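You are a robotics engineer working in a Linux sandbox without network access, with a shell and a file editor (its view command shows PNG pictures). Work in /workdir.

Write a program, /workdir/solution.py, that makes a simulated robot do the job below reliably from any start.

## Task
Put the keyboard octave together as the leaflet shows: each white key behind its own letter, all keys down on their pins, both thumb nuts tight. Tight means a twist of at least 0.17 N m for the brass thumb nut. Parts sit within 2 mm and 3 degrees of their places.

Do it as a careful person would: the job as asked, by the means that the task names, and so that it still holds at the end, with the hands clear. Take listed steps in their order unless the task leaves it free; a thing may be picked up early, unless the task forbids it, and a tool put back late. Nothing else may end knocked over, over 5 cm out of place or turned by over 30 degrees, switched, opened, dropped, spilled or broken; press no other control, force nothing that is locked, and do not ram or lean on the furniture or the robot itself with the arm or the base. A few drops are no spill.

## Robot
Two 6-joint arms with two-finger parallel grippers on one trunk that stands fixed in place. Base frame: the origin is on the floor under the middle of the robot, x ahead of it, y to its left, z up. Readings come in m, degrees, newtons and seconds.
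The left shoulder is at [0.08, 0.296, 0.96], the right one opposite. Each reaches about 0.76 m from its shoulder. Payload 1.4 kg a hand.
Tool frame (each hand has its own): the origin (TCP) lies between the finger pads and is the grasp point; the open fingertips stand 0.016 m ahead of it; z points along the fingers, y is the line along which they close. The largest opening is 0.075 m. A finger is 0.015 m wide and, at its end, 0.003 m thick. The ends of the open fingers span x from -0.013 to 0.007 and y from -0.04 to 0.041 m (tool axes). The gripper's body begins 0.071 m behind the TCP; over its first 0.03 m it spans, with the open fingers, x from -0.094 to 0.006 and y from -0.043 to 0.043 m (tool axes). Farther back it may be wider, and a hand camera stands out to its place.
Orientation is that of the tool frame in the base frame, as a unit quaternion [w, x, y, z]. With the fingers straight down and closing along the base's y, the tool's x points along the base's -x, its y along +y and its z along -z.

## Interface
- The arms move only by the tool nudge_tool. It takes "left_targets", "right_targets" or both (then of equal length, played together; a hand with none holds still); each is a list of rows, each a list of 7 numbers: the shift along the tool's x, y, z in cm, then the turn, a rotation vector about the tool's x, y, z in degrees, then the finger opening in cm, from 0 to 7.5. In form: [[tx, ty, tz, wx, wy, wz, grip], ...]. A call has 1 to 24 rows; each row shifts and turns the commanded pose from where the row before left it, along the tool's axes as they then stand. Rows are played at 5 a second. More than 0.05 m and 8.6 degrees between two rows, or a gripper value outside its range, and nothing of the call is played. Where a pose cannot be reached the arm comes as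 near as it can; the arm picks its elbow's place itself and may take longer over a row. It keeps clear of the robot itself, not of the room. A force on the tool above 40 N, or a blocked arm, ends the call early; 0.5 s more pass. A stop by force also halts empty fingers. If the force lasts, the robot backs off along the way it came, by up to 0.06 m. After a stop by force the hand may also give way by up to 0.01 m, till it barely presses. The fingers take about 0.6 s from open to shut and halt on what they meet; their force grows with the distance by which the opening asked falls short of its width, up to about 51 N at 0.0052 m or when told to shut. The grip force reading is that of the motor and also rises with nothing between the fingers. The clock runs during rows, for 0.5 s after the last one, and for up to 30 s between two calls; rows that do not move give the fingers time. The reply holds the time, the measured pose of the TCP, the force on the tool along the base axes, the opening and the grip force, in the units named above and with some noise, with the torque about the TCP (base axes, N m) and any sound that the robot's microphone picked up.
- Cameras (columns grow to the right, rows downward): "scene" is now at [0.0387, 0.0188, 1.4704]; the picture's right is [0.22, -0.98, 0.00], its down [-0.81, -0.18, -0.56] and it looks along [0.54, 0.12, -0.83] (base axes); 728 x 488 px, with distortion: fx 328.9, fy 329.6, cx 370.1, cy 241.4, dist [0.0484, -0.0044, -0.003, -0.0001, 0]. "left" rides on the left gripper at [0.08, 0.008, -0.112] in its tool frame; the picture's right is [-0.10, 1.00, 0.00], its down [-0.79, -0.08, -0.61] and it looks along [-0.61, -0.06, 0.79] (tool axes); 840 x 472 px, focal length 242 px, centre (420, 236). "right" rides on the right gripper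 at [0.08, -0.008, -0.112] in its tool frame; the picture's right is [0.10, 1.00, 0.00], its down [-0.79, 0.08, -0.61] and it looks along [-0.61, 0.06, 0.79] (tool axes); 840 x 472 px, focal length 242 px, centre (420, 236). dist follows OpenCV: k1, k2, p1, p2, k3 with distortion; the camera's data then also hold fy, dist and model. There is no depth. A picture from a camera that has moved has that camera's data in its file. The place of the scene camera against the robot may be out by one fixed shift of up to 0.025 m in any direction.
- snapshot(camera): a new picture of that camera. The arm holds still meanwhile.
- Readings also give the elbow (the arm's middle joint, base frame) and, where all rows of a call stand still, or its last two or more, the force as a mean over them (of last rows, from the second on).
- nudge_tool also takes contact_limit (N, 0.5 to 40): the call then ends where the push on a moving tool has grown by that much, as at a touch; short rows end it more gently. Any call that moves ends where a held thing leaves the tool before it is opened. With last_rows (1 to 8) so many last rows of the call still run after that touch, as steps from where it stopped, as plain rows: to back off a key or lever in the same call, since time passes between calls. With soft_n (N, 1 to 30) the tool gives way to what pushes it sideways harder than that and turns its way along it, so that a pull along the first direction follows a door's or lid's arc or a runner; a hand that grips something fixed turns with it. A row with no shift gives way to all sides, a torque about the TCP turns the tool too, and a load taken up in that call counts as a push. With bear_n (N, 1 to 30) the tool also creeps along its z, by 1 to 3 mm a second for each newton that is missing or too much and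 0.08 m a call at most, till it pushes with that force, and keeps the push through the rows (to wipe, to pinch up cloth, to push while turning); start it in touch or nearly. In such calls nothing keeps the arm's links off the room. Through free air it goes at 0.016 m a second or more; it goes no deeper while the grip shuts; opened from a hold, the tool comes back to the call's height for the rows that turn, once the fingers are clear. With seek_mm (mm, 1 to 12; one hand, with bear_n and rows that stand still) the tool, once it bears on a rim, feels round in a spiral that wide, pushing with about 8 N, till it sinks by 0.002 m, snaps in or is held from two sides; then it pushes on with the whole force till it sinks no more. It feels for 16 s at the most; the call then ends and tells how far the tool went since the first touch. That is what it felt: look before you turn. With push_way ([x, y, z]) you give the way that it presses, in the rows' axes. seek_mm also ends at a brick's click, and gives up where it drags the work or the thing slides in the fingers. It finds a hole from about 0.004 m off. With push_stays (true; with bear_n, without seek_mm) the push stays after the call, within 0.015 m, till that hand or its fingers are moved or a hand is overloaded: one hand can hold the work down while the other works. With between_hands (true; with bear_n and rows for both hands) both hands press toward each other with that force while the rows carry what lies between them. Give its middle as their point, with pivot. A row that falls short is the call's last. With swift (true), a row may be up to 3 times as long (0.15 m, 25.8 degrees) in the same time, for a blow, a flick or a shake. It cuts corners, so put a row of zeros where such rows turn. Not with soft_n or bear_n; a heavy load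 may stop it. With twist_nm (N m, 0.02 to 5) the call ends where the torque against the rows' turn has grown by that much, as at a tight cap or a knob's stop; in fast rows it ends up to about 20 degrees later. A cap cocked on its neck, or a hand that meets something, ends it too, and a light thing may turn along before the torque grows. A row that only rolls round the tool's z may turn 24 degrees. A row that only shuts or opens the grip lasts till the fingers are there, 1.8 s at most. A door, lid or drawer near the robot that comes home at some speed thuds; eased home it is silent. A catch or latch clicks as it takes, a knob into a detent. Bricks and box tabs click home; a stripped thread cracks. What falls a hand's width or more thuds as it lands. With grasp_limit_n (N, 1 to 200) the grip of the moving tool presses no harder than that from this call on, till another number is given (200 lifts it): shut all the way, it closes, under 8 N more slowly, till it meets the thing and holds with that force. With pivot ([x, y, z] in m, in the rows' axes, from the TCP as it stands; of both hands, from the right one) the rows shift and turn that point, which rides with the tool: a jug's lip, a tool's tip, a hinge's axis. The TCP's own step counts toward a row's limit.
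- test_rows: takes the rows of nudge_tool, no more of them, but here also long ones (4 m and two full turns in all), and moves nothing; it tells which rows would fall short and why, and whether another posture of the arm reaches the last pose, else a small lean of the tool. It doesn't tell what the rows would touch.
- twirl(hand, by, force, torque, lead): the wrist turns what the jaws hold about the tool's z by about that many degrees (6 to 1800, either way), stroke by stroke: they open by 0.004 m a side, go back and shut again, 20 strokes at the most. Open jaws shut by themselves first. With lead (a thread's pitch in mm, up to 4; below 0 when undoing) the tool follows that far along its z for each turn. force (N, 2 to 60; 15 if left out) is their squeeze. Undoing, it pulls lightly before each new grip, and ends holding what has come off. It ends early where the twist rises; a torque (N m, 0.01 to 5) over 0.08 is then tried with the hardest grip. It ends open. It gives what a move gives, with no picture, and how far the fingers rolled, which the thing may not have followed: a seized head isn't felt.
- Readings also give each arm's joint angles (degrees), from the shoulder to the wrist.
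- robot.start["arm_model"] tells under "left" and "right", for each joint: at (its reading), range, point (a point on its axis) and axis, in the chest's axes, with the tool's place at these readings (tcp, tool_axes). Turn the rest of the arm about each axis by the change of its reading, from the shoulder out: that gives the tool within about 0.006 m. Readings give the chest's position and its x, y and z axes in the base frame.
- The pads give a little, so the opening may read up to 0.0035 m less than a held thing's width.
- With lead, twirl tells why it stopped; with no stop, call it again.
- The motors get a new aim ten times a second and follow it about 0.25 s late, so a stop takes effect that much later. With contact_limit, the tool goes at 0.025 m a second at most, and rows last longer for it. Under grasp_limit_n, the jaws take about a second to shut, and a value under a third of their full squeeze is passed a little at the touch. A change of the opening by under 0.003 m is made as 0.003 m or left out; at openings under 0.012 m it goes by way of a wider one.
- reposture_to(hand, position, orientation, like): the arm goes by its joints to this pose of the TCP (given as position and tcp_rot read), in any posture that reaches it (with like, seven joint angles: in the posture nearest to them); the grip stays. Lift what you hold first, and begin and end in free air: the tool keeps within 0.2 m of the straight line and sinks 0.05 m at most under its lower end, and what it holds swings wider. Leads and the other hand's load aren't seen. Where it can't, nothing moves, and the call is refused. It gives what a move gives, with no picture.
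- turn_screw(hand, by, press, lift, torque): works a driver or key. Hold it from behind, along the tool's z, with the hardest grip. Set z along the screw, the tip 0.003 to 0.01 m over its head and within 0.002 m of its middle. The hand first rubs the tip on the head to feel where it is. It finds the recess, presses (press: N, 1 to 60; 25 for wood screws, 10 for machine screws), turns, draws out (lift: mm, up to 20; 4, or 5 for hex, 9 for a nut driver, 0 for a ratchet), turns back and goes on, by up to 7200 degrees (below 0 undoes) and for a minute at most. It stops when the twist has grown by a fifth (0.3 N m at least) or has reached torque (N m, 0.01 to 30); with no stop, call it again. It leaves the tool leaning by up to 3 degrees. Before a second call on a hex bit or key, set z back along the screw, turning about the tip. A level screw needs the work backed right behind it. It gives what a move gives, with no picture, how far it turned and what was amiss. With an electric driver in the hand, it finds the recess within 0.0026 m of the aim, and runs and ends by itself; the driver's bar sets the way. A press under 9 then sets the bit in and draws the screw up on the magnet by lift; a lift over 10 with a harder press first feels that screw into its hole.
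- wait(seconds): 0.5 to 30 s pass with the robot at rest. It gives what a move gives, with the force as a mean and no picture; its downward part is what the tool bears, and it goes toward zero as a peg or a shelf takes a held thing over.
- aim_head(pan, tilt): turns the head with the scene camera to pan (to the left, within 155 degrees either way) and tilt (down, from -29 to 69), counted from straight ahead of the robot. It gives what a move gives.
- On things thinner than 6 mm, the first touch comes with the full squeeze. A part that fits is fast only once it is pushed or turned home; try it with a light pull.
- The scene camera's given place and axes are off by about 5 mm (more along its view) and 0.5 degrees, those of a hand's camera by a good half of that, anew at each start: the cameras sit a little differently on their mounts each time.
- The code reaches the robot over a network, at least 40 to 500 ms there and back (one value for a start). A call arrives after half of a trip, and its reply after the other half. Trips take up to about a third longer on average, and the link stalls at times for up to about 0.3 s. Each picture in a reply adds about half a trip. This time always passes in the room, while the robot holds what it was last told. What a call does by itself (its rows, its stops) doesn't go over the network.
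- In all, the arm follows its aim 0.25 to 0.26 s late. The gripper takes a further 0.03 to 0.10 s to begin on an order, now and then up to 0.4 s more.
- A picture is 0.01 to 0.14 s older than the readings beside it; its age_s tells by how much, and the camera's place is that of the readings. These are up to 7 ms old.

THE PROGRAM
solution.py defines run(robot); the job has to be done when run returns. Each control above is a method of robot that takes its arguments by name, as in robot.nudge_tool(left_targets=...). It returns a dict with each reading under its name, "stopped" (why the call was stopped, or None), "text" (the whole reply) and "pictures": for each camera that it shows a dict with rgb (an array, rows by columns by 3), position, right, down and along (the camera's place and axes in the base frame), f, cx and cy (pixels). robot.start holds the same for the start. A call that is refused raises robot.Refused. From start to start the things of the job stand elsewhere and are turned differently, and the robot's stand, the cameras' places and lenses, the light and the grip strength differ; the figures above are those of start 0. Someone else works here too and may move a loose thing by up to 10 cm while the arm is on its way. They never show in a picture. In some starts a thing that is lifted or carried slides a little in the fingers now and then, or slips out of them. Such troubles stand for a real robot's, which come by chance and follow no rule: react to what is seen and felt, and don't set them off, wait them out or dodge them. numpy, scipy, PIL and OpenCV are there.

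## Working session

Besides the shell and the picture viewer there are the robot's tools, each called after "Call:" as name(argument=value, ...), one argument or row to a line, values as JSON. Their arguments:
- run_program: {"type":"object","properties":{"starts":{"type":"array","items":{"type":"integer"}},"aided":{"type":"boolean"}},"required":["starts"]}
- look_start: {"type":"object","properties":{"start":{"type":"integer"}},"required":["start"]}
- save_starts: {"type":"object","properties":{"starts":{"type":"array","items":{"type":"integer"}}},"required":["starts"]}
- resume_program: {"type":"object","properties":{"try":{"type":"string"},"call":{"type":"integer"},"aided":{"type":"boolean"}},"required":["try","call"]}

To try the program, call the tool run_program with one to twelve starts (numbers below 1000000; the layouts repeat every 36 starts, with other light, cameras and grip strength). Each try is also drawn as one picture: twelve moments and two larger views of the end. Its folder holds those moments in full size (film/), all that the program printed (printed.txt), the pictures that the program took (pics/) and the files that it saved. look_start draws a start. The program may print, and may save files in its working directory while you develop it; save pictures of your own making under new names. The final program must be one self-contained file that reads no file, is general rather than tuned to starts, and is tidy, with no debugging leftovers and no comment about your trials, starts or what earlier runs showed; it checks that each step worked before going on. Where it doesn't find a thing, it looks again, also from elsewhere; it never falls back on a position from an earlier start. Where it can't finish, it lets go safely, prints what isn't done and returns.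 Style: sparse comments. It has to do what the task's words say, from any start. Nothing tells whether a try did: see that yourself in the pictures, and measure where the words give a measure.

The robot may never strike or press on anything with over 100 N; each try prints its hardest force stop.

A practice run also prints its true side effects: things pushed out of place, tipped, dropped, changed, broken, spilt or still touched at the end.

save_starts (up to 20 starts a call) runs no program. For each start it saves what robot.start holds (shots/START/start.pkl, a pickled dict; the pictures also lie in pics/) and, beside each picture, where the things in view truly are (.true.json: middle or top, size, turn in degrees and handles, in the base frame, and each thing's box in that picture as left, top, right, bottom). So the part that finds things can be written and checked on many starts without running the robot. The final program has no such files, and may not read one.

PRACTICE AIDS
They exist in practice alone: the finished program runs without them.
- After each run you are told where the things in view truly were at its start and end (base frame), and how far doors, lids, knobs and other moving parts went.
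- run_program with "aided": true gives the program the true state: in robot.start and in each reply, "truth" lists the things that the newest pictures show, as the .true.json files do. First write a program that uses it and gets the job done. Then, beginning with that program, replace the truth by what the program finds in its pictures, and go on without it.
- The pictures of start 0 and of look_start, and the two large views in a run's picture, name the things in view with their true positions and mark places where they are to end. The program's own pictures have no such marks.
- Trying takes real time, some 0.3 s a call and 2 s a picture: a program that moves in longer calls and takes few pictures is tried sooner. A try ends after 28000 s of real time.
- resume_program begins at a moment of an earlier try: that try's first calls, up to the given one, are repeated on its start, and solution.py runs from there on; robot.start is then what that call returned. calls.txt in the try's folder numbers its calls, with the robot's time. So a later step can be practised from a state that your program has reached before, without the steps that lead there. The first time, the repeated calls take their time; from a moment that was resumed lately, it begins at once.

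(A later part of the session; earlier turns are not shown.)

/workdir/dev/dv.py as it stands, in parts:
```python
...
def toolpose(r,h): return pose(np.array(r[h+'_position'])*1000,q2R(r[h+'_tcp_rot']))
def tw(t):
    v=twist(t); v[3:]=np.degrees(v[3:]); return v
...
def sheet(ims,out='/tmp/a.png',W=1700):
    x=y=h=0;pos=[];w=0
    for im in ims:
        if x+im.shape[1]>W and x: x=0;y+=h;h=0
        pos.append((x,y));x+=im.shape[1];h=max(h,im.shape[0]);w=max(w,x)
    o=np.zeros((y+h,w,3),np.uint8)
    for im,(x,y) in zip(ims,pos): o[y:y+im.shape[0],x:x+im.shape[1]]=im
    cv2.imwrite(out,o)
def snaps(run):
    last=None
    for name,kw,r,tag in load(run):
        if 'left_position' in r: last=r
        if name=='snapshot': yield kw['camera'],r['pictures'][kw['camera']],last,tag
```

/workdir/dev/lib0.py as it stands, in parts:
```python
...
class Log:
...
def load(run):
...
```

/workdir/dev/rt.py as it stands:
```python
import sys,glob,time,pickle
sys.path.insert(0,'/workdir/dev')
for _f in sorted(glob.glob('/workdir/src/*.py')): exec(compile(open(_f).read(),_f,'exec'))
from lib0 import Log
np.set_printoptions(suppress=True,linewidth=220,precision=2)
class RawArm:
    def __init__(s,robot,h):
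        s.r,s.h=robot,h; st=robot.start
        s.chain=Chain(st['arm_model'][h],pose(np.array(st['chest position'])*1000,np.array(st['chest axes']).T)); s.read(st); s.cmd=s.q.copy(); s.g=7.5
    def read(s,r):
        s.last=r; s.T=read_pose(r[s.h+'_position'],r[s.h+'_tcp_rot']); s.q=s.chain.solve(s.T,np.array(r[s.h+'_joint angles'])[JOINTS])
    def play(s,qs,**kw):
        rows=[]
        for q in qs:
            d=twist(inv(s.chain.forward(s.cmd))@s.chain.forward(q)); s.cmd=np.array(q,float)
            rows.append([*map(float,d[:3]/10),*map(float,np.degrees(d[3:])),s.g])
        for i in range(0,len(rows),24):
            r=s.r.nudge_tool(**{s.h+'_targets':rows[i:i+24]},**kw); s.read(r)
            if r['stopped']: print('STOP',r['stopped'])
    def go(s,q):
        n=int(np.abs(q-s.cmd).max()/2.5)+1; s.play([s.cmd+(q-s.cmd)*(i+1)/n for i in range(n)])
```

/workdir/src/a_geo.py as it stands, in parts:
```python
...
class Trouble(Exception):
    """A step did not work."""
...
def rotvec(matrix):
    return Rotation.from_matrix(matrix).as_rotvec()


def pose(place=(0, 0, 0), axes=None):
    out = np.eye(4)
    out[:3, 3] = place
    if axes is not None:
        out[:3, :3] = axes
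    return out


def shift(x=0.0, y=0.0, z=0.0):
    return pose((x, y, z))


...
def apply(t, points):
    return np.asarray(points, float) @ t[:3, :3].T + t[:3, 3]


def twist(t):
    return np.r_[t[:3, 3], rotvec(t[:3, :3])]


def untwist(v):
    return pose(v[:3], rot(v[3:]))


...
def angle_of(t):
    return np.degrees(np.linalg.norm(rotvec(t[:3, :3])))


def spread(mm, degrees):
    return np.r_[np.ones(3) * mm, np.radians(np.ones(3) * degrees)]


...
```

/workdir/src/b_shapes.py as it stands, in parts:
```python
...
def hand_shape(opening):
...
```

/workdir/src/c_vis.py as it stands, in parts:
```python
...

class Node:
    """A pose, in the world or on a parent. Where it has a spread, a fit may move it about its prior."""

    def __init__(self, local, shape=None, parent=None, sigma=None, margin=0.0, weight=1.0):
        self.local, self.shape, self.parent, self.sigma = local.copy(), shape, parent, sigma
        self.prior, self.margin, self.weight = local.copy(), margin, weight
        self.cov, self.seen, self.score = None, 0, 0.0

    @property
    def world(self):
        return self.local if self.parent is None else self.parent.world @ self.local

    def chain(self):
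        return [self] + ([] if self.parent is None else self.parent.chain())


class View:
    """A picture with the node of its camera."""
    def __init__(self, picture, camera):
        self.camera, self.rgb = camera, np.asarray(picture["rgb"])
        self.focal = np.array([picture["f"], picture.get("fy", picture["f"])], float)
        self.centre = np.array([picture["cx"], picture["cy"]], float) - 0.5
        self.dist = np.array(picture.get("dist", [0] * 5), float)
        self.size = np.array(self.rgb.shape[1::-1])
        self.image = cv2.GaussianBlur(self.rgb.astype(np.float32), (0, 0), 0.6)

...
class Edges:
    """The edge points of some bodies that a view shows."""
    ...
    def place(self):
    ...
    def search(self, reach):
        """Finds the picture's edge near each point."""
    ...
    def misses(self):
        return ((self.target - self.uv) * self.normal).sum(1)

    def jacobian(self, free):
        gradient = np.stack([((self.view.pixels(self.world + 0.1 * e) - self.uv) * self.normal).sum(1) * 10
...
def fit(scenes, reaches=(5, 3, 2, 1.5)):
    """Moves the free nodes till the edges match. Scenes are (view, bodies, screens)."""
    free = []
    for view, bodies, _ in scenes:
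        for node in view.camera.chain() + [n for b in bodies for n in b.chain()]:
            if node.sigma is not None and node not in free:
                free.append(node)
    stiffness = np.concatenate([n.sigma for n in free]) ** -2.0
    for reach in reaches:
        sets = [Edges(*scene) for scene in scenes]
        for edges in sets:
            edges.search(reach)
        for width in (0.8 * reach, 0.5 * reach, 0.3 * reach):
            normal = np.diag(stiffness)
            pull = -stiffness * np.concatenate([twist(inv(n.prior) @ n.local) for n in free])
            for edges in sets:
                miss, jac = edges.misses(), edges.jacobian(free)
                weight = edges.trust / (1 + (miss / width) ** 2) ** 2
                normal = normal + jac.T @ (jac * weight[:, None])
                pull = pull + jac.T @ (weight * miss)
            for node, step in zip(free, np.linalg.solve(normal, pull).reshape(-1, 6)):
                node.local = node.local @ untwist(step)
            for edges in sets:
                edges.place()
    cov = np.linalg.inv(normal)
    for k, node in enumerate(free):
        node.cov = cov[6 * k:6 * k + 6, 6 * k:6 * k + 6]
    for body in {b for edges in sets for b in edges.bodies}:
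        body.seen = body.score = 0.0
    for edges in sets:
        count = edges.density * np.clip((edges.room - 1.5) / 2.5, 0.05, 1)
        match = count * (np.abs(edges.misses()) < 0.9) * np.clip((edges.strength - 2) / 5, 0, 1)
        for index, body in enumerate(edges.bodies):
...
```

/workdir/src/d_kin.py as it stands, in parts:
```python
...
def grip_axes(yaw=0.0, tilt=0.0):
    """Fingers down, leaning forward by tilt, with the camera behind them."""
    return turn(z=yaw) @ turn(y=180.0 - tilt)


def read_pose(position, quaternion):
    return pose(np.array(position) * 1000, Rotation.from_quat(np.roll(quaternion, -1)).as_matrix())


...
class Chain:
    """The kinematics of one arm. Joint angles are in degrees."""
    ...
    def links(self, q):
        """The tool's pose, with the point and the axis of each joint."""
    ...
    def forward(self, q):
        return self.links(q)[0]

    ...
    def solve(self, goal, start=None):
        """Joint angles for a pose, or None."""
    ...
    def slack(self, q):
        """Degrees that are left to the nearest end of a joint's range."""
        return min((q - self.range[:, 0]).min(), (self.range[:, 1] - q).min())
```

View /workdir/start0/pics/000_scene.png

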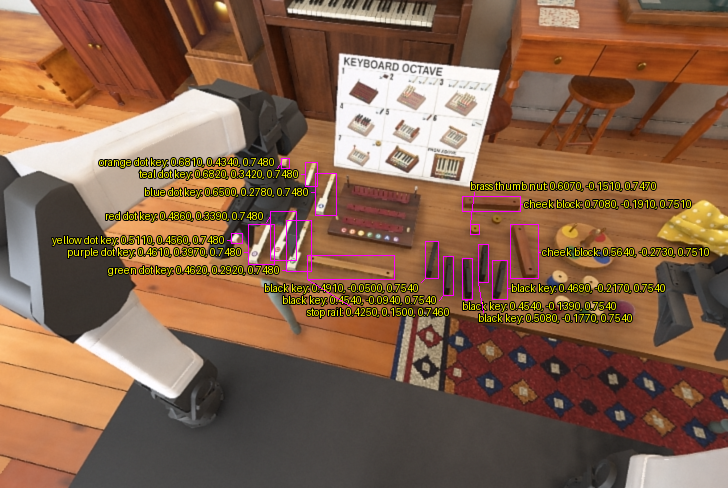

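```bash
cd /workdir && cat dev/armfit.py; ls runs/007_start5/pics | head -80; ls shots/5 shots/5/pics; cat shots/5/pics/*scene.true.json | head -60
```

```text
exec(open('/workdir/dev/cal.py').read())
P,cams,bs,MT=pickle.load(open('/workdir/dev/parts7e.pkl','rb'))
st=pickle.load(open('/workdir/shots/5/start.pkl','rb')); chest=pose(np.array(st['chest position'])*1000,np.array(st['chest axes']).T)
log=load(7)
for hh in MT:
    c=Chain(st['arm_model'][hh],chest); play={}; qp=None; pl=np.zeros(6)
    for name,kw,r,tag in log:
        if hh+'_position' in r:
            q=c.solve(toolpose(r,hh),np.array(r[hh+'_joint angles'])[JOINTS])
            if qp is not None: pl=np.clip(pl+(q-qp)/0.5,-1,1)
            qp=q; play[r['t']]=pl.copy()
    def grav(q):
        t,pts,ax=c.links(q); com=[(pts[1]+pts[2])/2,(pts[2]+pts[3])/2,pts[4],apply(t,[-30,0,-110])]; m=[1.2,1.0,0.5,0.9]; first=[1,2,3,5]
        return np.array([sum(mm*9.81e-3*np.cross(cm-pts[j],[0,0,-1])@ax[j] for mm,cm,f in zip(m,com,first) if j<=f) for j in range(6)])
    D=[]
    for T,(h,p,r) in cams:
        if h==hh:
            q=c.solve(toolpose(r,h),np.array(r[h+'_joint angles'])[JOINTS]); D.append((q,T@inv(MT[h]),play[r['t']],grav(q)))
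    g0=np.mean([d[3] for d in D],0); print('grav',g0,np.std([d[3] for d in D],0))
    K=np.r_[1,1,1,.01745,.01745,.01745]
    def model(x,q,pl,g):
        t=c.forward(q+x[:6]+x[6:12]*(g-g0)+x[12:18]*pl+x[30:36]*(q-c.at)/50+x[36:42]*np.tanh(g/0.05))
        return untwist(x[18:24]*K)@t@untwist(x[24:30]*K)
    W=np.array([.5,.5,.5,.12,.12,.12])
    for name,sg in [('const',[3,0,0,1,0,0,0]),('+play',[3,0,.3,1,0,0,0]),('+grav',[3,.3,.3,1,0,0,0]),('+mount',[3,0,.3,1,1,0,0]),('+gsign',[3,0,.3,1,1,0,.3]),('+tilt',[3,0,.3,1,1,0,.3]),('+scale',[3,0,.3,1,1,.5,.3])]:
        s=np.repeat(sg,6).astype(float); s[18:21]*=20; s[21:24]*=0.5*(name=='+tilt'); s[27:30]*=0.3; z=np.zeros(42); act=np.nonzero(s)[0]
        def res(z): return np.concatenate([tw(inv(model(z*s,q,pl,g))@T)/W for q,T,pl,g in D])
        for it in range(3):
            e=res(z); Jm=np.stack([(res(z+0.01*np.eye(42)[k])-e)/0.01 for k in act],1); w=np.ones(len(e)) if it==0 else 1/np.sqrt(1+e**2/4)
            z[act]-=np.linalg.solve(Jm.T@(Jm*w[:,None])+np.eye(len(act)),Jm.T@(w*e)+z[act])
        e=res(z).reshape(-1,6)*W; x=z*s
        print(hh,name,'rms',e.std(0),'|',' '.join(str(x[6*i:6*i+6]) for i in range(7) if sg[i]),'| at home',(model(x,c.at,np.zeros(6),g0)-c.forward(c.at))[:3,3])
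000_left.json
000_left.png
000_right.json
000_right.png
000_scene.json
000_scene.png
004_left.json
004_left.png
006_left.json
006_left.png
009_left.json
009_left.png
011_left.json
011_left.png
013_left.json
013_left.png
016_left.json
016_left.png
018_left.json
018_left.png
020_left.json
020_left.png
023_left.json
023_left.png
025_left.json
025_left.png
027_left.json
027_left.png
030_left.json
030_left.png
032_left.json
032_left.png
034_left.json
034_left.png
037_left.json
037_left.png
039_left.json
039_left.png
042_left.json
042_left.png
044_left.json
044_left.png
046_left.json
046_left.png
049_left.json
049_left.png
051_left.json
051_left.png
054_left.json
054_left.png
056_left.json
056_left.png
059_left.json
059_left.png
061_left.json
061_left.png
063_left.json
063_left.png
066_left.json
066_left.png
068_left.json
068_left.png
070_left.json
070_left.png
073_left.json
073_left.png
075_left.json
075_left.png
077_left.json
077_left.png
080_left.json
080_left.png
082_left.json
082_left.png
086_right.json
086_right.png
088_right.json
088_right.png
091_right.json
091_right.png
shots/5:
pics
start.pkl

shots/5/pics:
000_left.json
000_left.png
000_left.true.json
000_right.json
000_right.png
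000_right.true.json
000_scene.json
000_scene.png
000_scene.true.json
{"time_s": 0.0, "things": [{"name": "red dot key", "centre": [0.336, 0.336, 0.748], "size": [0.022, 0.15, 0.016], "yaw": -90.0, "tilt": 0, "foot_top_z": [0.74, 0.756], "box": [223, 223, 254, 294]}, {"name": "orange dot key", "centre": [0.522, 0.404, 0.748], "size": [0.022, 0.15, 0.016], "yaw": -94.0, "tilt": 0, "foot_top_z": [0.74, 0.756], "box": [219, 198, 233, 210]}, {"name": "yellow dot key", "centre": [0.323, 0.448, 0.748], "size": [0.022, 0.15, 0.016], "yaw": -84.0, "tilt": 0, "foot_top_z": [0.74, 0.756], "box": [169, 231, 201, 292]}, {"name": "green dot key", "centre": [0.323, 0.294, 0.748], "size": [0.023, 0.15, 0.016], "yaw": -91.0, "tilt": 0, "foot_top_z": [0.74, 0.756], "box": [241, 232, 272, 303]}, {"name": "teal dot key", "centre": [0.514, 0.349, 0.748], "size": [0.022, 0.15, 0.016], "yaw": -94.0, "tilt": 0, "foot_top_z": [0.74, 0.756], "box": [243, 181, 266, 217]}, {"name": "blue dot key", "centre": [0.518, 0.303, 0.748], "size": [0.022, 0.15, 0.016], "yaw": -91.0, "tilt": 0, "foot_top_z": [0.74, 0.756], "box": [264, 159, 288, 218]}, {"name": "purple dot key", "centre": [0.309, 0.396, 0.748], "size": [0.023, 0.15, 0.016], "yaw": -91.0, "tilt": 0, "foot_top_z": [0.74, 0.756], "box": [187, 231, 228, 302]}, {"name": "black key", "centre": [0.301, -0.04, 0.754], "size": [0.012, 0.103, 0.028], "yaw": -91.0, "tilt": 0, "foot_top_z": [0.74, 0.768], "box": [416, 274, 429, 327]}, {"name": "black key", "centre": [0.352, -0.076, 0.754], "size": [0.012, 0.103, 0.028], "yaw": -94.0, "tilt": 0, "foot_top_z": [0.74, 0.768], "box": [436, 257, 446, 304]}, {"name": "black key", "centre": [0.289, -0.133, 0.754], "size": [0.012, 0.103, 0.028], "yaw": -79.0, "tilt": 0, "foot_top_z": [0.74, 0.768], "box": [462,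 286, 481, 341]}, {"name": "black key", "centre": [0.294, -0.173, 0.754], "size": [0.012, 0.103, 0.028], "yaw": -89.0, "tilt": 0, "foot_top_z": [0.74, 0.768], "box": [488, 286, 499, 341]}, {"name": "black key", "centre": [0.314, -0.253, 0.754], "size": [0.012, 0.103, 0.028], "yaw": -67.0, "tilt": 0, "foot_top_z": [0.74, 0.768], "box": [519, 283, 553, 338]}, {"name": "cheek block", "centre": [0.499, -0.044, 0.751], "size": [0.027, 0.15, 0.022], "yaw": -94.0, "tilt": 0, "foot_top_z": [0.74, 0.761]}, {"name": "cheek block", "centre": [0.506, -0.134, 0.751], "size": [0.027, 0.15, 0.022], "yaw": -89.0, "tilt": 0, "foot_top_z": [0.74, 0.761], "box": [472, 184, 482, 193]}, {"name": "stop rail", "centre": [0.241, 0.147, 0.746], "size": [0.222, 0.018, 0.012], "yaw": 80.0, "tilt": 0, "foot_top_z": [0.74, 0.752], "box": [267, 293, 379, 340]}, {"name": "brass thumb nut", "centre": [0.432, -0.221, 0.747], "size": [0.024, 0.024, 0.014], "yaw": -104.0, "tilt": 0, "foot_top_z": [0.74, 0.754], "box": [510, 245, 523, 258]}]}
```

```bash
cd /workdir && cat > /tmp/v.py <<'E'
exec(open('/workdir/dev/dv.py').read())
S=list(snaps(7))
for i,(h,p,r,tag) in enumerate(S):
    T=toolpose(r,h) if h!='scene' else EYE
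    print(i,h,tag,T[:3,3].round(0),T[:3,2].round(2), r.get(h+'_opening'))
E
OMP_NUM_THREADS=1 python3 /tmp/v.py | head -80
```

```text
0 left parts [544. 318. 827.] [ 0.07 -0.3  -0.95] 0.0751
1 left parts [557. 359. 832.] [ 0.33  0.04 -0.94] 0.0751
2 left parts [557. 287. 861.] [ 0.09 -0.24 -0.97] 0.0751
3 left parts [519. 397. 852.] [ 0.04 -0.05 -1.  ] 0.0751
4 left parts [505. 302. 841.] [ 0.11  0.11 -0.99] 0.0751
5 left parts [532. 419. 864.] [ 0.18  0.16 -0.97] 0.0751
6 left parts [547. 336. 831.] [ 0.1   0.12 -0.99] 0.0751
7 left parts [523. 349. 853.] [-0.06  0.1  -0.99] 0.0751
8 left parts [536. 331. 849.] [-0.    0.02 -1.  ] 0.0751
9 left parts [554. 314. 833.] [ 0.09 -0.27 -0.96] 0.0751
10 left parts [356. 329. 829.] [-0.08  0.02 -1.  ] 0.0751
11 left parts [372. 331. 872.] [-0.16  0.06 -0.98] 0.0751
12 left parts [365. 425. 841.] [-0.04  0.14 -0.99] 0.0751
13 left parts [361. 392. 864.] [-0.02  0.14 -0.99] 0.0751
14 left parts [366. 373. 852.] [-0.03  0.11 -0.99] 0.0751
15 left parts [373. 400. 856.] [ 0.08 -0.24 -0.97] 0.0751
16 left parts [385. 436. 830.] [ 0.23  0.37 -0.9 ] 0.0751
17 left parts [390. 324. 856.] [ 0.15  0.34 -0.93] 0.0751
18 left parts [360. 338. 860.] [-0.08  0.08 -0.99] 0.0751
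19 left parts [368. 365. 861.] [ 0.05 -0.26 -0.97] 0.0751
20 left parts [366. 310. 852.] [ 0.01 -0.27 -0.96] 0.0751
21 left parts [360. 427. 835.] [-0.17 -0.1  -0.98] 0.0751
22 left parts [291. 150. 868.] [-0.07  0.06 -1.  ] 0.0751
23 left parts [286. 211. 841.] [-0.07  0.07 -1.  ] 0.0751
24 left parts [305. 164. 863.] [-0.03  0.06 -1.  ] 0.0751
25 left parts [293. 199. 854.] [-0.06  0.14 -0.99] 0.0751
26 left parts [304. 178. 866.] [ 0.01  0.01 -1.  ] 0.0751
27 left parts [327.  96. 864.] [ 0.33 -0.02 -0.94] 0.0751
28 left parts [284. 137. 838.] [ 0.01  0.09 -1.  ] 0.0751
29 left parts [312. 220. 833.] [-0.16 -0.03 -0.99] 0.0751
30 left parts [294. 149. 851.] [ 0.1   0.38 -0.92] 0.0751
31 left parts [285. 136. 856.] [ 0.04  0.28 -0.96] 0.0751
32 left parts [294. 227. 840.] [ 0.23 -0.21 -0.95] 0.0751
33 left parts [322. 181. 869.] [ 0.14  0.35 -0.93] 0.0751
34 right parts [496. -30. 863.] [ 0.28  0.21 -0.94] 0.0751
35 right parts [453. -14. 878.] [ 0.2   0.11 -0.97] 0.0751
36 right parts [451.   2. 876.] [ 0.38 -0.28 -0.88] 0.0751
37 right parts [475. -56. 887.] [ 0.09  0.23 -0.97] 0.0751
38 right parts [460. -39. 884.] [ 0.22 -0.07 -0.97] 0.0751
39 right parts [480.  55. 860.] [ 0.35  0.09 -0.93] 0.0751
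40 right parts [462.  47. 853.] [ 0.13  0.3  -0.94] 0.0751
41 right parts [493. -39. 860.] [ 0.34 -0.24 -0.91] 0.0751
42 right parts [473. -40. 872.] [ 0.46  0.08 -0.88] 0.0751
43 right parts [458.  59. 891.] [ 0.4   0.12 -0.91] 0.0751
44 right parts [ 526. -123.  898.] [ 0.12  0.13 -0.98] 0.0751
45 right parts [516. -65. 841.] [ 0.21  0.21 -0.95] 0.0751
46 right parts [541. -54. 861.] [ 0.3   0.26 -0.92] 0.0751
47 right parts [564. -56. 877.] [ 0.15  0.47 -0.87] 0.0751
48 right parts [534. -70. 873.] [ 0.39  0.1  -0.92] 0.0751
49 right parts [ 536. -149.  872.] [ 0.18  0.01 -0.98] 0.0751
50 right parts [ 531. -149.  877.] [ 0.27  0.22 -0.94] 0.0751
51 right parts [ 511. -114.  888.] [ 0.25  0.05 -0.97] 0.0751
52 right parts [505. -73. 859.] [ 0.35 -0.16 -0.92] 0.0751
53 right parts [ 371. -126.  884.] [ 0.24 -0.2  -0.95] 0.0751
54 right parts [ 349. -159.  879.] [ 0.07 -0.01 -1.  ] 0.0751
55 right parts [ 383. -160.  872.] [-0.03  0.03 -1.  ] 0.0751
56 right parts [374. -89. 875.] [ 0.17 -0.07 -0.98] 0.0751
57 right parts [333. -98. 876.] [ 0.2   0.11 -0.97] 0.0751
58 right parts [ 328. -148.  870.] [ 0.46  0.02 -0.89] 0.0751
59 right parts [ 389. -157.  875.] [-0.02 -0.04 -1.  ] 0.0751
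60 right parts [ 350. -101.  882.] [-0.02 -0.01 -1.  ] 0.0751
61 right parts [ 380. -114.  871.] [-0.09  0.02 -1.  ] 0.0751
62 right parts [ 329. -112.  854.] [-0.05 -0.1  -0.99] 0.0751
63 right parts [ 354. -136.  856.] [ 0.16  0.17 -0.97] 0.0751
64 right parts [ 373. -168.  866.] [ 0.13  0.06 -0.99] 0.0751
65 right parts [ 337. -152.  886.] [ 0.35 -0.17 -0.92] 0.0751
66 right parts [ 377. -133.  870.] [ 0.18  0.24 -0.95] 0.0751
67 right parts [ 492. -169.  882.] [ 0.17  0.35 -0.92] 0.0751
68 right parts [ 451. -173.  858.] [ 0.12  0.03 -0.99] 0.0751
69 right parts [ 453. -147.  859.] [ 0.05 -0.02 -1.  ] 0.0751
70 right parts [ 490. -224.  875.] [ 0.16 -0.1  -0.98] 0.0751
71 right parts [ 498. -181.  882.] [ 0.42  0.19 -0.89] 0.0751
72 right parts [ 502. -164.  890.] [ 0.13  0.08 -0.99] 0.0751
73 right parts [ 468. -230.  875.] [ 0.17 -0.09 -0.98] 0.0751
74 right parts [ 468. -181.  878.] [ 0.21 -0.12 -0.97] 0.0751
75 right parts [ 464. -186.  872.] [ 0.28  0.12 -0.95] 0.0751
76 right parts [ 468. -200.  865.] [ 0.3  -0.08 -0.95] 0.0751
77 right parts [ 483. -235.  894.] [ 0.19  0.11 -0.98] 0.0751
78 right parts [ 491. -202.  875.] [-0.04  0.03 -1.  ] 0.0751
79 right parts [ 476. -161.  870.] [ 0.17 -0.01 -0.99] 0.0751
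```

```bash
cd /workdir && cat > /tmp/v.py <<'E'
exec(open('/workdir/dev/dv.py').read())
S=list(snaps(7))
sheet([cv2.imread(S[i][1]['file'])[::-1,::-1] for i in (12,39,54,68)],W=1700)
E
OMP_NUM_THREADS=1 python3 /tmp/v.py
```

```text
(no output)
```

View /tmp/a.png

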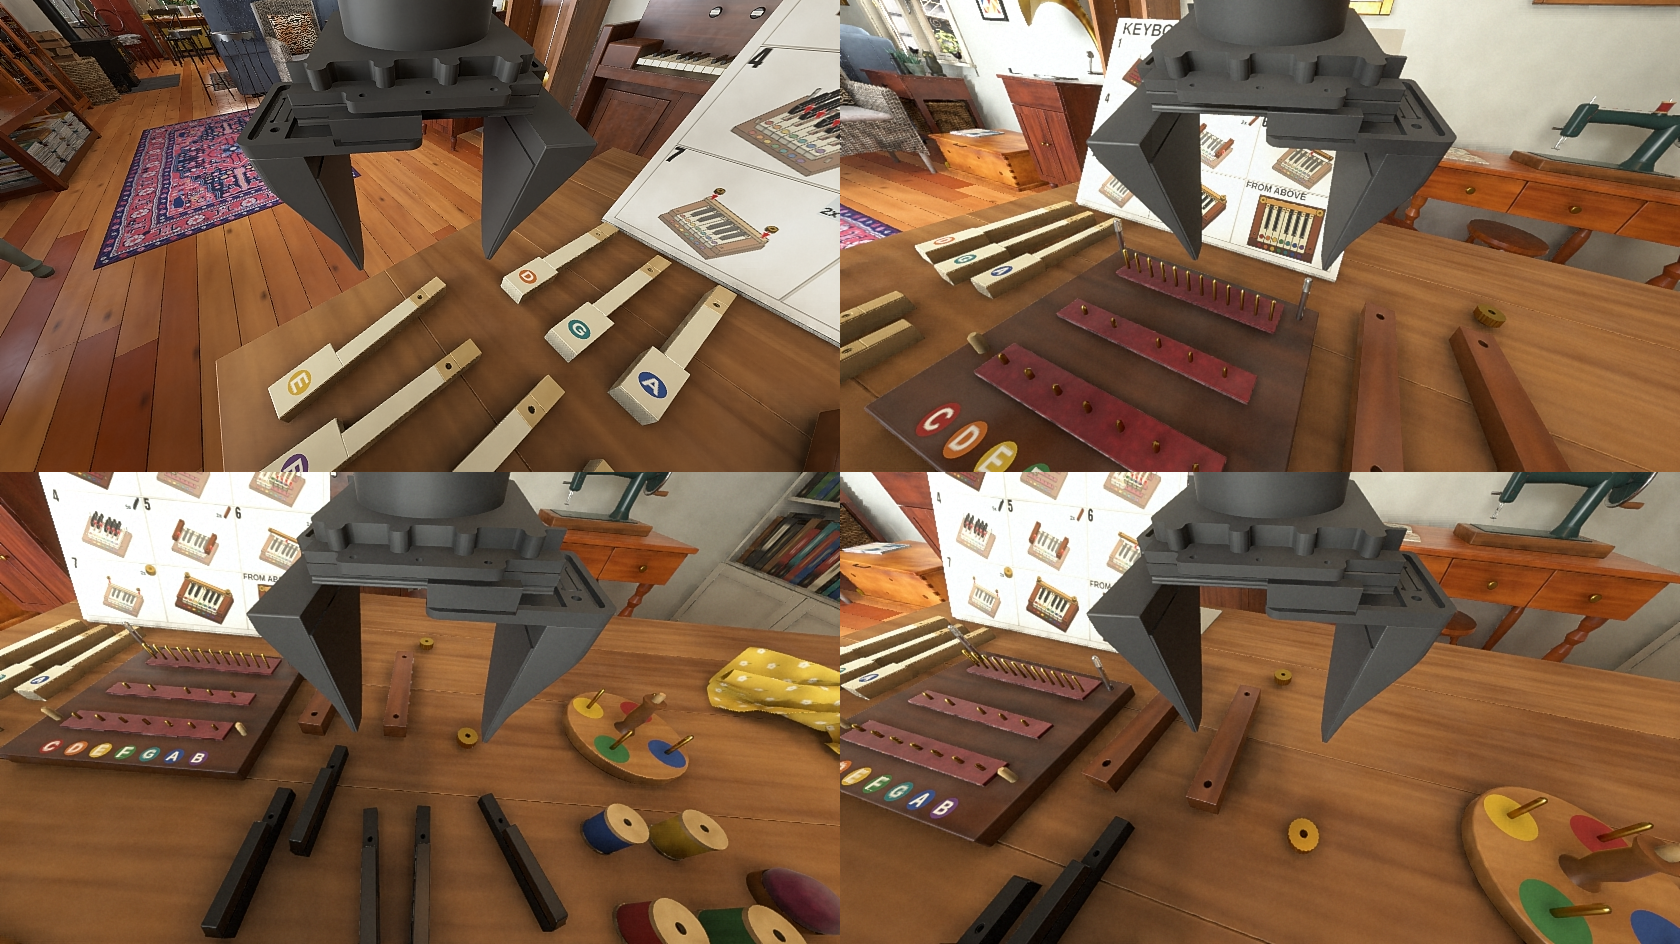

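```bash
cd /workdir && cat > /tmp/v.py <<'E'
exec(open('/workdir/dev/dv.py').read())
L=load(8)
from collections import Counter
print(Counter(n for n,_,_,_ in L))
for n,kw,r,tag in L[5:7]:
    print(n,{k:v for k,v in r.items() if k not in('text',)}); print(r['text'][:900])
for run in (4,5,6,8):
  for n,kw,r,tag in load(run):
    if r.get('stopped') or n=='reposture_to': print(run,n,{k:v for k,v in kw.items() if 'targets' not in k},r.get('stopped'),'|',r['text'][:200].replace('\n',' '))
S=list(snaps(7)); print({k:v for k,v in S[0][1].items()})
E
OMP_NUM_THREADS=1 python3 /tmp/v.py | cut -c1-1200 | head -70
```

```text
Counter({'nudge_tool': 18, 'snapshot': 13, 'start': 1})
nudge_tool {'stopped': None, 't': 8.6, 'left_position': [0.4304, 0.2652, 0.7633], 'left_tcp_rot': [0.048, 0.019, 0.998, 0.027], 'left_force': [-2.0, 0.4, 1.3], 'left_moment': [-0.06, 0.06, -0.07], 'left_opening': 0.0, 'left_grip_force': 33.6, 'left_joint angles': [6.5, 41.1, 0.0, 99.9, 33.9, 93.6, 4.2], 'left_elbow': [0.2521, 0.278, 1.159], 'right_position': [0.3606, -0.0988, 0.9026], 'right_tcp_rot': [0.083, -0.377, 0.922, 0.031], 'right_force': [1.7, 1.9, 2.5], 'right_moment': [-0.09, 0.01, -0.07], 'right_opening': 0.0751, 'right_grip_force': 0.1, 'right_joint angles': [34.3, 21.6, 0.0, 95.5, 52.9, 88.5, -10.0], 'right_elbow': [0.157, -0.2339, 1.2051], "left joints allow a turn about the tool's z of": [130.0, -110.0], 'chest position': [-0.0, 0.0, 0.9602], 'chest axes': [[1.0, 0.0, 0.0], [0.0, 1.0, 0.0], [0.0, 0.0, 1.0]], 'head pan, tilt': [8.9, 62.8], 'pictures': {}}
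t: 8.6
left_position: [0.4304, 0.2652, 0.7633]
left_tcp_rot: [0.048, 0.019, 0.998, 0.027]
left_force: [-2.0, 0.4, 1.3]
left_moment: [-0.06, 0.06, -0.07]
left_opening: 0.0
left_grip_force: 33.6
left_joint angles: [6.5, 41.1, 0.0, 99.9, 33.9, 93.6, 4.2]
left_elbow: [0.2521, 0.278, 1.159]
right_position: [0.3606, -0.0988, 0.9026]
right_tcp_rot: [0.083, -0.377, 0.922, 0.031]
right_force: [1.7, 1.9, 2.5]
right_moment: [-0.09, 0.01, -0.07]
right_opening: 0.0751
right_grip_force: 0.1
right_joint angles: [34.3, 21.6, 0.0, 95.5, 52.9, 88.5, -10.0]
right_elbow: [0.157, -0.2339, 1.2051]
left joints allow a turn about the tool's z of: [130.0, -110.0]
chest position: [-0.0, 0.0, 0.9602]
chest axes: [[1.0, 0.0, 0.0], [0.0, 1.0, 0.0], [0.0, 0.0, 1.0]]
head pan, tilt: [8.9, 62.8]
snapshot {'stopped': None, 'taken': '', 'pictures': {'right': {'position': array([ 0.3 , -0.17,  1.  ]), 'right': array([-0.76,  0.64, -0.02]), 'down': array([0.42, 0.52, 0.74]), 'along': array([ 0.49,  0.56, -0.67]), 'f': 242.1, 'cx': 420.0, 'cy': 236.0, 'age_s': 0.016, 'file': '/workdir/runs/008_start5/pics/007_right.png'}}}
takenTraceback (most recent call last):
  File "/tmp/v.py", line 8, in <module>
    for n,kw,r,tag in load(run):
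                      ~~~~^^^^^
  File "/workdir/dev/lib0.py", line 81, in load
    f=open(d+'/log.pkl','rb'); out=[]
FileNotFoundError: [Errno 2] No such file or directory: '/workdir/runs/004_start5/log.pkl'
```

```bash
cd /workdir && cat > /tmp/v.py <<'E'
exec(open('/workdir/dev/dv.py').read())
np.set_printoptions(precision=3)
for run in (5,6,7,8,9):
  try: L=load(run)
  except Exception: continue
  for n,kw,r,tag in L:
    if r.get('stopped') or n=='reposture_to': print(run,n,{k:v for k,v in kw.items() if 'targets' not in k},r.get('stopped'),'|',r['text'][:100].replace('\n',' '))
S=list(snaps(7)); print([list(S[0][1][k]) for k in('position','right','down')])
L=load(7); st=L[0][2]; chest=pose(np.array(st['chest position'])*1000,np.array(st['chest axes']).T); print(chest, st['arm_model']['left'])
for h in('left','right'):
    c=Chain(st['arm_model'][h],chest); E=[];D=[]
    for n,kw,r,tag in L:
        if h+'_position' in r:
            q=np.array(r[h+'_joint angles'])[JOINTS]; T=toolpose(r,h)
            if len(E) and np.abs(q-qp).max()<1: continue
            qp=q; E.append(tw(inv(c.forward(q))@T)); D.append(c.solve(T,q)-q)
    print(h,np.mean(E,0),np.std(E,0),np.mean(D,0),np.std(D,0))
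E
OMP_NUM_THREADS=1 python3 /tmp/v.py | cut -c1-1500 | head -50
```

```text
[[np.float64(0.5146), np.float64(0.4257), np.float64(0.9072)], [np.float64(0.9589), np.float64(0.2828), np.float64(-0.0197)], [np.float64(0.1751), np.float64(-0.5365), np.float64(0.8256)]]
[[  1.    0.    0.   -0. ]
 [  0.    1.    0.    0. ]
 [  0.    0.    1.  960.2]
 [  0.    0.    0.    1. ]] {'at': [13.55, 9.55, 0.0, 93.14, 77.0, 89.89, 13.35], 'range': [[-148.0, 173.0], [-88.0, 118.0], [0.0, 0.0], [2.0, 175.0], [-88.0, 88.0], [2.0, 178.0], [-118.0, 118.0]], 'point': [[0.06, 0.3, -0.0409], [0.0794, 0.2953, 0.0], [0.0794, 0.2953, 0.0], [0.122, 0.285, 0.2603], [0.3672, 0.2259, 0.2651], [0.406, 0.2166, 0.1913], [0.3677, 0.2258, 0.1558]], 'axis': [[0.0, 0.0, -1.0], [0.2343, 0.9722, 0.0], [0.0, 0.0, 0.0], [0.2343, 0.9722, 0.0], [0.2343, 0.9722, 0.0], [0.9722, -0.2343, 0.0054], [-0.0048, 0.0032, 1.0]], 'slides': [False, False, False, False, False, False, False], 'tcp': [0.3244, 0.2255, 0.0246], 'tool_axes': [[-1.0, 0.0034, -0.0048], [0.0034, 1.0, -0.0032], [0.0048, -0.0032, -1.0]]}
left [ 0.059  0.008  0.212 -0.003 -0.004  0.009] [0.253 0.276 0.247 0.058 0.063 0.062] [ 0.     0.025  0.012 -0.036 -0.002 -0.009] [0.035 0.086 0.165 0.119 0.058 0.067]
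right [ 0.12  -0.008  0.167 -0.003  0.004  0.008] [0.27  0.269 0.223 0.055 0.071 0.059] [-0.004  0.005  0.039 -0.044 -0.005  0.004] [0.041 0.072 0.122 0.112 0.051 0.055]
```

```bash
cd /workdir && python3 - <<'E'
import re
s=open('src/c_vis.py').read()
s=s.replace('''        self.camera, self.rgb = camera, np.asarray(picture["rgb"])
''','''        self.camera, self.rgb, self.glare = camera, np.asarray(picture["rgb"]), GLARE
''')
s=s.replace('''class Node:
    """A pose''','''GLARE = -0.17  # pixels by which an edge seems to lie toward its dark side


class Node:
    """A pose''')
s=s.replace('''        return ((self.target - self.uv) * self.normal).sum(1)

    def jacobian''','''        return ((self.target - self.uv) * self.normal).sum(1) - self.view.glare * self.polarity

    def jacobian''')
old=s[s.index('    stiffness = np.concatenate([n.sigma'):s.index('    cov = np.linalg.inv(normal)')]
new='''    views = [scene[0] for scene in scenes]
    stiffness = np.concatenate([n.sigma for n in free] + [np.full(len(views), 0.1)]) ** -2.0
    for reach in reaches:
        sets = [Edges(*scene) for scene in scenes]
        for edges in sets:
            edges.search(reach)
        for width in (0.8 * reach, 0.5 * reach, 0.3 * reach):
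            normal = np.diag(stiffness)
            pull = -stiffness * np.concatenate([twist(inv(n.prior) @ n.local) for n in free]
                                               + [[view.glare - GLARE for view in views]])
            for edges, own in zip(sets, np.eye(len(sets))):
                miss, jac = edges.misses(), np.c_[edges.jacobian(free), np.outer(edges.polarity, own)]
                weight = edges.trust / (1 + (miss / width) ** 2) ** 2
                normal = normal + jac.T @ (jac * weight[:, None])
                pull = pull + jac.T @ (weight * miss)
            steps = np.linalg.solve(normal, pull)
            for node, step in zip(free, steps[:-len(views)].reshape(-1, 6)):
                node.local = node.local @ untwist(step)
            for edges, step in zip(sets, steps[-len(views):]):
                edges.view.glare += step
                edges.place()
'''
s=s.replace(old,new)
open('src/c_vis.py','w').write(s)
E
cat > src/e_arm.py <<'E'


MOUNTS = {"left": (79.79, 7.67, -110.8, -28.44, -31.38, 91.77), "right": (80.11, -7.82, -110.6, -30.57, -27.71, 81.12)}
FRICTION = np.array([0.4, 1.5, 1.0, 1.1, 0.85, 0.75])  # degrees by which a moving joint trails its aim
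CHOICES = [np.nonzero([n >> i & 1 for i in range(6)])[0] for n in range(1, 64)]


class Stopped(Trouble):
    """The robot ended a move early."""


def between(a, b, share):
    return a @ untwist(twist(inv(a) @ b) * share)


class Arm:
    """One arm with the model of its errors. Its poses are true ones, in the world that the cameras see."""

    def __init__(self, robot, name):
        start = robot.start
        self.robot, self.name = robot, name
        chest = pose(np.array(start["chest position"]) * 1000, np.array(start["chest axes"]).T)
        self.chain = Chain(start["arm_model"][name], chest)
        self.mount = untwist(np.r_[MOUNTS[name][:3], np.radians(MOUNTS[name][3:])])
        self.offsets, self.base, self.fix = np.zeros(6), EYE, EYE
        self.read(start)
        self.aim, self.grip = self.q.copy(), 75.0
        self.lags = np.c_[np.zeros(6), FRICTION, np.zeros(6)]
        self.doubt = np.array([np.diag([0.5, 0.3, 0.3 * (0 < i < 4)]) ** 2 for i in range(6)])
        self.stick = np.full((6, 2), 0.25)

    def read(self, reply):
        name = self.name
        q = np.array(reply[name + "_joint angles"])[JOINTS]
        read = read_pose(reply[name + "_position"], reply[name + "_tcp_rot"])
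        tool, points, _ = self.chain.links(q)
        weights = np.r_[np.full(3, 1 / 0.05), np.full(3, 1 / np.radians(0.05))]
        miss = np.r_[read[:3, 3] - tool[:3, 3], rotvec(read[:3, :3] @ tool[:3, :3].T)] * weights
        jac = self.chain.rates(q) * weights[:, None]
        self.q = q + np.linalg.solve(jac.T @ jac + np.eye(6) / 0.035 ** 2, jac.T @ miss)
        self.opening, self.reply = reply[name + "_opening"] * 1000, reply
        self.force, self.moment = np.array(reply[name + "_force"]), np.array(reply[name + "_moment"])

    def model(self, q):
        return self.fix @ self.base @ self.chain.forward(q + self.offsets)

    @property
    def pose(self):
        return self.model(self.q)

    def joints(self, goal, slack=4.0):
        """The joint readings at which the tool has this pose, or None if it is out of easy reach."""
        q = self.chain.solve(inv(self.fix @ self.base) @ goal)
        if q is None:
            return None
        q = q - self.offsets
        return q if self.chain.slack(q) > slack and q[2] > 14 + slack else None

    def rates(self, point):
        back = self.fix @ self.base
        rates = self.chain.rates(self.q + self.offsets, apply(inv(back), point))
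        return np.vstack([back[:3, :3] @ rates[:3], back[:3, :3] @ rates[3:]])

    def features(self, q, way):
        reach = np.linalg.norm((self.chain.forward(q)[:3, 3] - self.chain.points[0])[:2])
        return np.c_[np.ones(6), way * np.ones(6), np.full(6, (reach - 400) / 100)]

    def lead(self, q, way=0.0):
        """The aim that brings the joints to q against gravity and friction, coming this way."""
        return q + (self.lags * self.features(q, way)).sum(1)

    def call(self, control, **arguments):
        reply = getattr(self.robot, control)(**arguments)
        self.read(reply)
        return reply

    def rows(self, aims):
        out = []
        for aim in aims:
            step = twist(inv(self.chain.forward(self.aim)) @ self.chain.forward(aim))
            count = int(max(np.linalg.norm(step[:3]) / 46, np.degrees(np.linalg.norm(step[3:])) / 8)) + 1
            for q in np.linspace(self.aim, aim, count + 1)[1:]:
                step = twist(inv(self.chain.forward(self.aim)) @ self.chain.forward(q))
                out.append([*map(float, step[:3] / 10), *map(float, np.degrees(step[3:])), self.grip / 10])
                self.aim = q
        return out

    def play(self, aims, **options):
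        rows = self.rows(aims)
        for part in np.array_split(rows, (len(rows) + 23) // 24):
            reply = self.call("nudge_tool", **{self.name + "_targets": part.tolist()}, **options)
            if reply["stopped"]:
                self.resume()
                raise Stopped(f"{self.name} arm: {reply['stopped']}")
        return reply

    def resume(self):
        """Makes the aim known again after the robot has changed it."""
        self.aim = self.lead(self.q)
        t = self.chain.forward(self.aim)
        self.call("reposture_to", hand=self.name, position=(t[:3, 3] / 1000).tolist(),
                  orientation=np.roll(Rotation.from_matrix(t[:3, :3]).as_quat(), 1).tolist(),
                  like=self.reply[self.name + "_joint angles"])

    def squeeze(self, opening, force=None):
        self.grip = float(np.clip(opening, 0, 75))
        self.play([self.aim] * 3, **({} if force is None else {"grasp_limit_n": force}))

    def follow(self, path, learn=True, **options):
        """Leads the joints through these readings, and learns how far they trail."""
        way, last, aims = np.zeros(6), self.q, []
        for q in path:
            way, last = np.clip(way + (q - last) / 0.3, -1, 1), q
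            aims.append(self.lead(q, way))
        self.play(aims + aims[-1:] + [self.lead(last)], **options)
        for i, x in enumerate(self.features(last, way)):
            if learn and abs(way[i]) == 1:
                gain = self.doubt[i] @ x / (x @ self.doubt[i] @ x + 0.3 ** 2)
                self.lags[i] += gain * np.clip(last[i] - self.q[i], -1.5, 1.5)
                self.doubt[i] += np.diag([0.06, 0.02, 0.0]) ** 2 - np.outer(gain, x @ self.doubt[i])

    def path(self, goals, pace):
        out, here = [], self.pose
        for goal in goals:
            step = inv(here) @ goal
            count = int(max(np.linalg.norm(step[:3, 3]), 4.5 * angle_of(step)) / pace) + 1
            shares = np.arange(1.0, count + 1) / count
            if goal is goals[-1]:
                shares = np.r_[shares[:-1], 1 - np.array([0.45, 0.12, 0.0]) / count]
            out += [self.joints(between(here, goal, share), 1.0) for share in shares]
            here = goal
        if any(q is None for q in out):
            raise Trouble(f"the {self.name} arm can't reach along its way")
        return out

    def move(self, *goals, pace=30.0, **options):
        """Goes through these poses along straight lines."""
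        self.follow(self.path(goals, pace), **options)

    def step(self, change):
        """Moves joints by small angles, with a short pulse of their aims that breaks the friction."""
        way, before = np.sign(change), self.q
        side = (np.arange(6), (way > 0).astype(int))
        pulse = self.lead(before, way) + way * (self.stick[side] + np.minimum(np.abs(change) / 0.55, 1.0 + np.abs(change)))
        self.play([self.lead(before)] * int(np.abs(self.lead(before) - self.aim).max() > 0.3) + [pulse, self.lead(before + change)])
        moved = (self.q - before) * way
        short = np.where(moved < 0.03, np.minimum(np.abs(change), 0.2) + 0.1, np.abs(change) - moved)
        self.stick[side] = np.clip(self.stick[side] + np.abs(way) * np.clip(short, -0.35, 0.35), -0.6, 1.3)

    def miss(self, goal, point, scale):
        """How far the tool is from a pose, at a point of it and in units of scale, and what the joints do about it."""
        here = self.pose
        weights = 1 / np.r_[scale[:3], np.radians(scale[3:])]
        miss = np.r_[apply(goal, point) - apply(here, point), rotvec(goal[:3, :3] @ here[:3, :3].T)]
        return miss * weights, self.rates(apply(here, point)) * weights[:, None]

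    def correct(self, goal, point, scale):
        """One step toward the pose, with those joints that promise the least error."""
        miss, jac = self.miss(goal, point, scale)
        noise, options = (jac ** 2).sum(0), []
        for chosen in CHOICES:
            part, change = jac[:, chosen], np.zeros(6)
            change[chosen] = np.linalg.solve(part.T @ part + np.diag(noise[chosen]) * 0.02, part.T @ miss)
            cost = ((miss - jac @ change) ** 2).sum() + noise[chosen] @ (0.05 ** 2 + (0.15 * change[chosen]) ** 2)
            options.append((cost, change))
        change = min(options, key=lambda option: option[0])[1]
        self.step(change * min(1.0, 1.5 / np.abs(change).max()))

    def settle(self, goal, scale=(1, 1, 1, 1, 1, 1), point=(0, 0, 0), tries=12):
        """Steps till the tool is within scale (mm and degrees, world axes) of the pose."""
        for _ in range(tries):
            if np.abs(self.miss(goal, point, scale)[0]).max() < 1:
                return True
            self.correct(goal, point, scale)
        return False

    def look(self, sigma=(2.0, 0.4)):
        """A picture of the hand camera, the node of the tool and the node of the hand that hides things."""
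        tool = Node(self.pose, sigma=spread(*sigma))
        picture = self.robot.snapshot(camera=self.name)["pictures"][self.name]
        return View(picture, Node(self.mount, parent=tool)), tool, Node(EYE, hand_shape(self.opening), tool, margin=1.5)
E
cat > solution.py <<'E'
exec(open('/workdir/dev/rt.py').read())
def run(robot):
    robot=Log(robot); rng=np.random.default_rng(0)
    for h,y in (('left',200),('right',-150)):
        A=Arm(robot,h); E=[]; N=[]
        for k in range(14):
            g=shift(rng.uniform(350,500),y+rng.uniform(-100,100),rng.uniform(850,900))@grip_axes(rng.uniform(-20,20),rng.uniform(15,30))
            if A.joints(g) is None: continue
            A.move(shift(z=20)@g); A.move(g); e=(A.pose-g)[:3,3]; dq=A.q-A.joints(g)
            n0=A.reply['t']; sc=(.25,.25,.5,1,1,.25); ms=[]
            for i in range(14):
                m=np.abs(A.miss(g,(-30,0,0),sc)[0]).max(); ms.append(m)
                if m<1: break
                robot.tag='step'; A.correct(g,(-30,0,0),sc); robot.tag=''
            print(h,e,dq,np.round(ms,1))
        print(A.lags.T,A.stick.T)
        g=A.pose; a=A.aim.copy(); q=A.q.copy(); t=A.reply['t']; A.resume(); print('resume',A.q-q,A.reply['t']-t,A.reply['text'][:80]); 
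        A.move(shift(z=20)@g); A.move(g); print((A.pose-g)[:3,3],A.q-A.joints(g))
        A.move(A.model(A.chain.at))
E
```

```text
(no output)
```

Call:
run_program(
  starts=[5],
)

```text
start 5: the program ran to its end; ended at 285 s after 230 calls; force stops 0; side effects: none; picture: runs/010_start5/film.png
truly, at the start (base frame, m): red dot key middle [0.336, 0.336, 0.748], turned -90.0 degrees; orange dot key middle [0.522, 0.404, 0.748], turned -94.0 degrees; yellow dot key middle [0.323, 0.448, 0.748], turned -84.0 degrees; green dot key middle [0.323, 0.294, 0.748], turned -91.0 degrees; teal dot key middle [0.514, 0.349, 0.748], turned -94.0 degrees; blue dot key middle [0.518, 0.303, 0.748], turned -91.0 degrees; purple dot key middle [0.309, 0.396, 0.748], turned -91.0 degrees; black key middle [0.301, -0.04, 0.754], turned -91.0 degrees; black key middle [0.352, -0.076, 0.754], turned -94.0 degrees; black key middle [0.289, -0.133, 0.754], turned -79.0 degrees; black key middle [0.294, -0.173, 0.754], turned -89.0 degrees; black key middle [0.314, -0.253, 0.754], turned -67.0 degrees; cheek block middle [0.499, -0.044, 0.751], turned -94.0 degrees; cheek block middle [0.506, -0.134, 0.751], turned -89.0 degrees; stop rail middle [0.241, 0.147, 0.746], turned 80.0 degrees; brass thumb nut middle [0.432, -0.221, 0.747], turned -104.0 degrees
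truly, at the end (base frame, m): red dot key middle [0.336, 0.336, 0.748], turned -90.0 degrees; orange dot key middle [0.522, 0.404, 0.748], turned -94.0 degrees; yellow dot key middle [0.323, 0.448, 0.748], turned -84.0 degrees; green dot key middle [0.323, 0.294, 0.748], turned -91.0 degrees; teal dot key middle [0.514, 0.349, 0.748], turned -94.0 degrees; blue dot key middle [0.518, 0.303, 0.748], turned -91.0 degrees; purple dot key middle [0.309, 0.396, 0.748], turned -91.0 degrees; black key middle [0.301, -0.04, 0.754], turned -91.0 degrees; black key middle [0.352, -0.076, 0.754], turned -94.0 degrees; black key middle [0.289, -0.133, 0.754], turned -79.0 degrees; black key middle [0.294, -0.173, 0.754], turned -89.0 degrees; black key middle [0.314, -0.253, 0.754], turned -67.0 degrees; cheek block middle [0.499, -0.044, 0.751], turned -94.0 degrees; cheek block middle [0.506, -0.134, 0.751], turned -89.0 degrees; stop rail middle [0.241, 0.147, 0.746], turned 80.0 degrees; brass thumb nut middle [0.432, -0.221, 0.747], turned -104.0 degrees
-0.11 -0.18  0.04  0.19] [4.2 3.9 2.9 1.3 1.5 3.1 0.7]
left [-0.24 -0.64  0.54] [ 0.11 -0.06 -0.04  0.07  0.09  0.12] [2.5 1.9 1.8 1. ]
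left [-0.16  0.63  0.49] [-0.06 -0.   -0.13  0.24  0.01 -0.09] [2.4 3.3 2.2 1.1 1.5 6.8 6.9 4.  1.5 1.3 1.3 1.7 1.1 3.5]
left [ 0.44 -0.74  0.22] [ 0.09  0.04 -0.09 -0.04  0.03  0.17] [2.8 4.9 2.  2.3 4.1 1.7 2.1 2.7 3.2 3.6 1.3 1.4 2.5 3. ]
left [-0.37 -0.69 -0.23] [ 0.08  0.    0.05 -0.07 -0.07  0.03] [2.9 1.2 1. ]
left [-0.31 -0.31 -0.61] [ 0.07  0.06  0.04 -0.03  0.01 -0.11] [1.6 0.8]
[[ 0.05 -0.04 -0.13 -0.06  0.1   0.  ]
 [ 0.43  1.16  1.1   1.15  0.89  0.76]
 [ 0.    0.11 -0.07  0.14  0.    0.  ]] [[0.25 0.73 0.25 0.12 0.46 0.05]
 [0.25 0.29 0.25 0.36 0.25 0.18]]
resume [ 0.    0.    0.01  0.   -0.    0.  ] 0.8000000000000114 t: 159.4
left_position: [0.4507, 0.1401, 0.8966]
left_tcp_rot: [0.144, 0.048, 0.
[ 0.81 -0.5  -0.67] [ 0.01  0.23 -0.19 -0.05 -0.02  0.01]
right [0.04 1.57 1.19] [ 0.13  0.04 -0.34  0.23 -0.03  0.23] [6.  2.8 2.4 2.5 0.9]
right [ 0.34  1.25 -0.54] [ 0.16 -0.11  0.35 -0.63  0.07  0.06] [5.  1.3 3.4 1.  0.9]
right [ 0.63  0.4  -1.15] [ 0.1   0.08  0.19 -0.45  0.24  0.13] [2.4 1.9 1.2 2.3 2.3 2.7 1.8 1.6 3.2 2.3 1.9 2.4 1.4 0.6]
right [ 1.45  0.47 -0.69] [-0.11  0.2  -0.12 -0.28 -0.21 -0.1 ] [5.7 2.3 6.4 2.3 2.2 1.6 2.8 3.2 0.7]
right [ 0.67 -0.09 -0.21] [-0.03 -0.01  0.14 -0.32  0.09  0.15] [2.6 1.2 1.4 1.1 0.4]
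right [ 0.32  0.85 -0.22] [ 0.12  0.14 -0.17  0.06  0.1   0.15] [3.3 3.  1.9 0.8]
right [ 1.2  -0.16 -1.08] [-0.08  0.42 -0.33  0.05 -0.04 -0.03] [4.9 1.8 4.2 2.4 2.2 3.2 1.4 0.5]
right [ 1.67  0.06 -0.25] [-0.11  0.22 -0.21 -0.17 -0.06 -0.02] [6.5 1.7 5.4 1.3 1.3 0.8]
right [-0.87  0.21  0.04] [ 0.05 -0.06  0.03  0.17 -0.02 -0.05] [3.3 0.8]
right [ 0.19 -0.42  0.69] [-0.07 -0.09 -0.01  0.08 -0.02  0.05] [1.9 0.2]
right [-0.57  0.54 -0.59] [ 0.02  0.05  0.06 -0.02 -0.22 -0.09] [2.4 0.6]
right [0.45 0.89 0.41] [ 0.07  0.09 -0.23  0.07  0.   -0.02] [3.7 1.9 0.5]
right [-0.51  0.48 -0.46] [ 0.08  0.04  0.04  0.01 -0.01  0.08] [2.  1.7 1.7 0.6]
right [-0.03  1.09 -0.02] [ 0.05  0.21 -0.33  0.24 -0.17  0.08] [4.3 2.6 3.4 2.  0.8]
[[-0.02 -0.3  -0.07 -0.03  0.11 -0.03]
 [ 0.56  1.25  1.06  0.96  0.74  0.83]
 [ 0.    0.06  0.07 -0.03  0.    0.  ]] [[0.25 1.12 0.25 0.22 0.43 0.22]
 [0.25 0.62 0.25 0.35 0.14 0.28]]
resume [0. 0. 0. 0. 0. 0.] 0.6999999999999886 t: 278.8
left_position: [0.3246, 0.2258, 0.9854]
left_tcp_rot: [0.005, 0.003, 1.
[-0.89 -0.88 -0.22] [-0.03 -0.13  0.22  0.04  0.03 -0.01]
```

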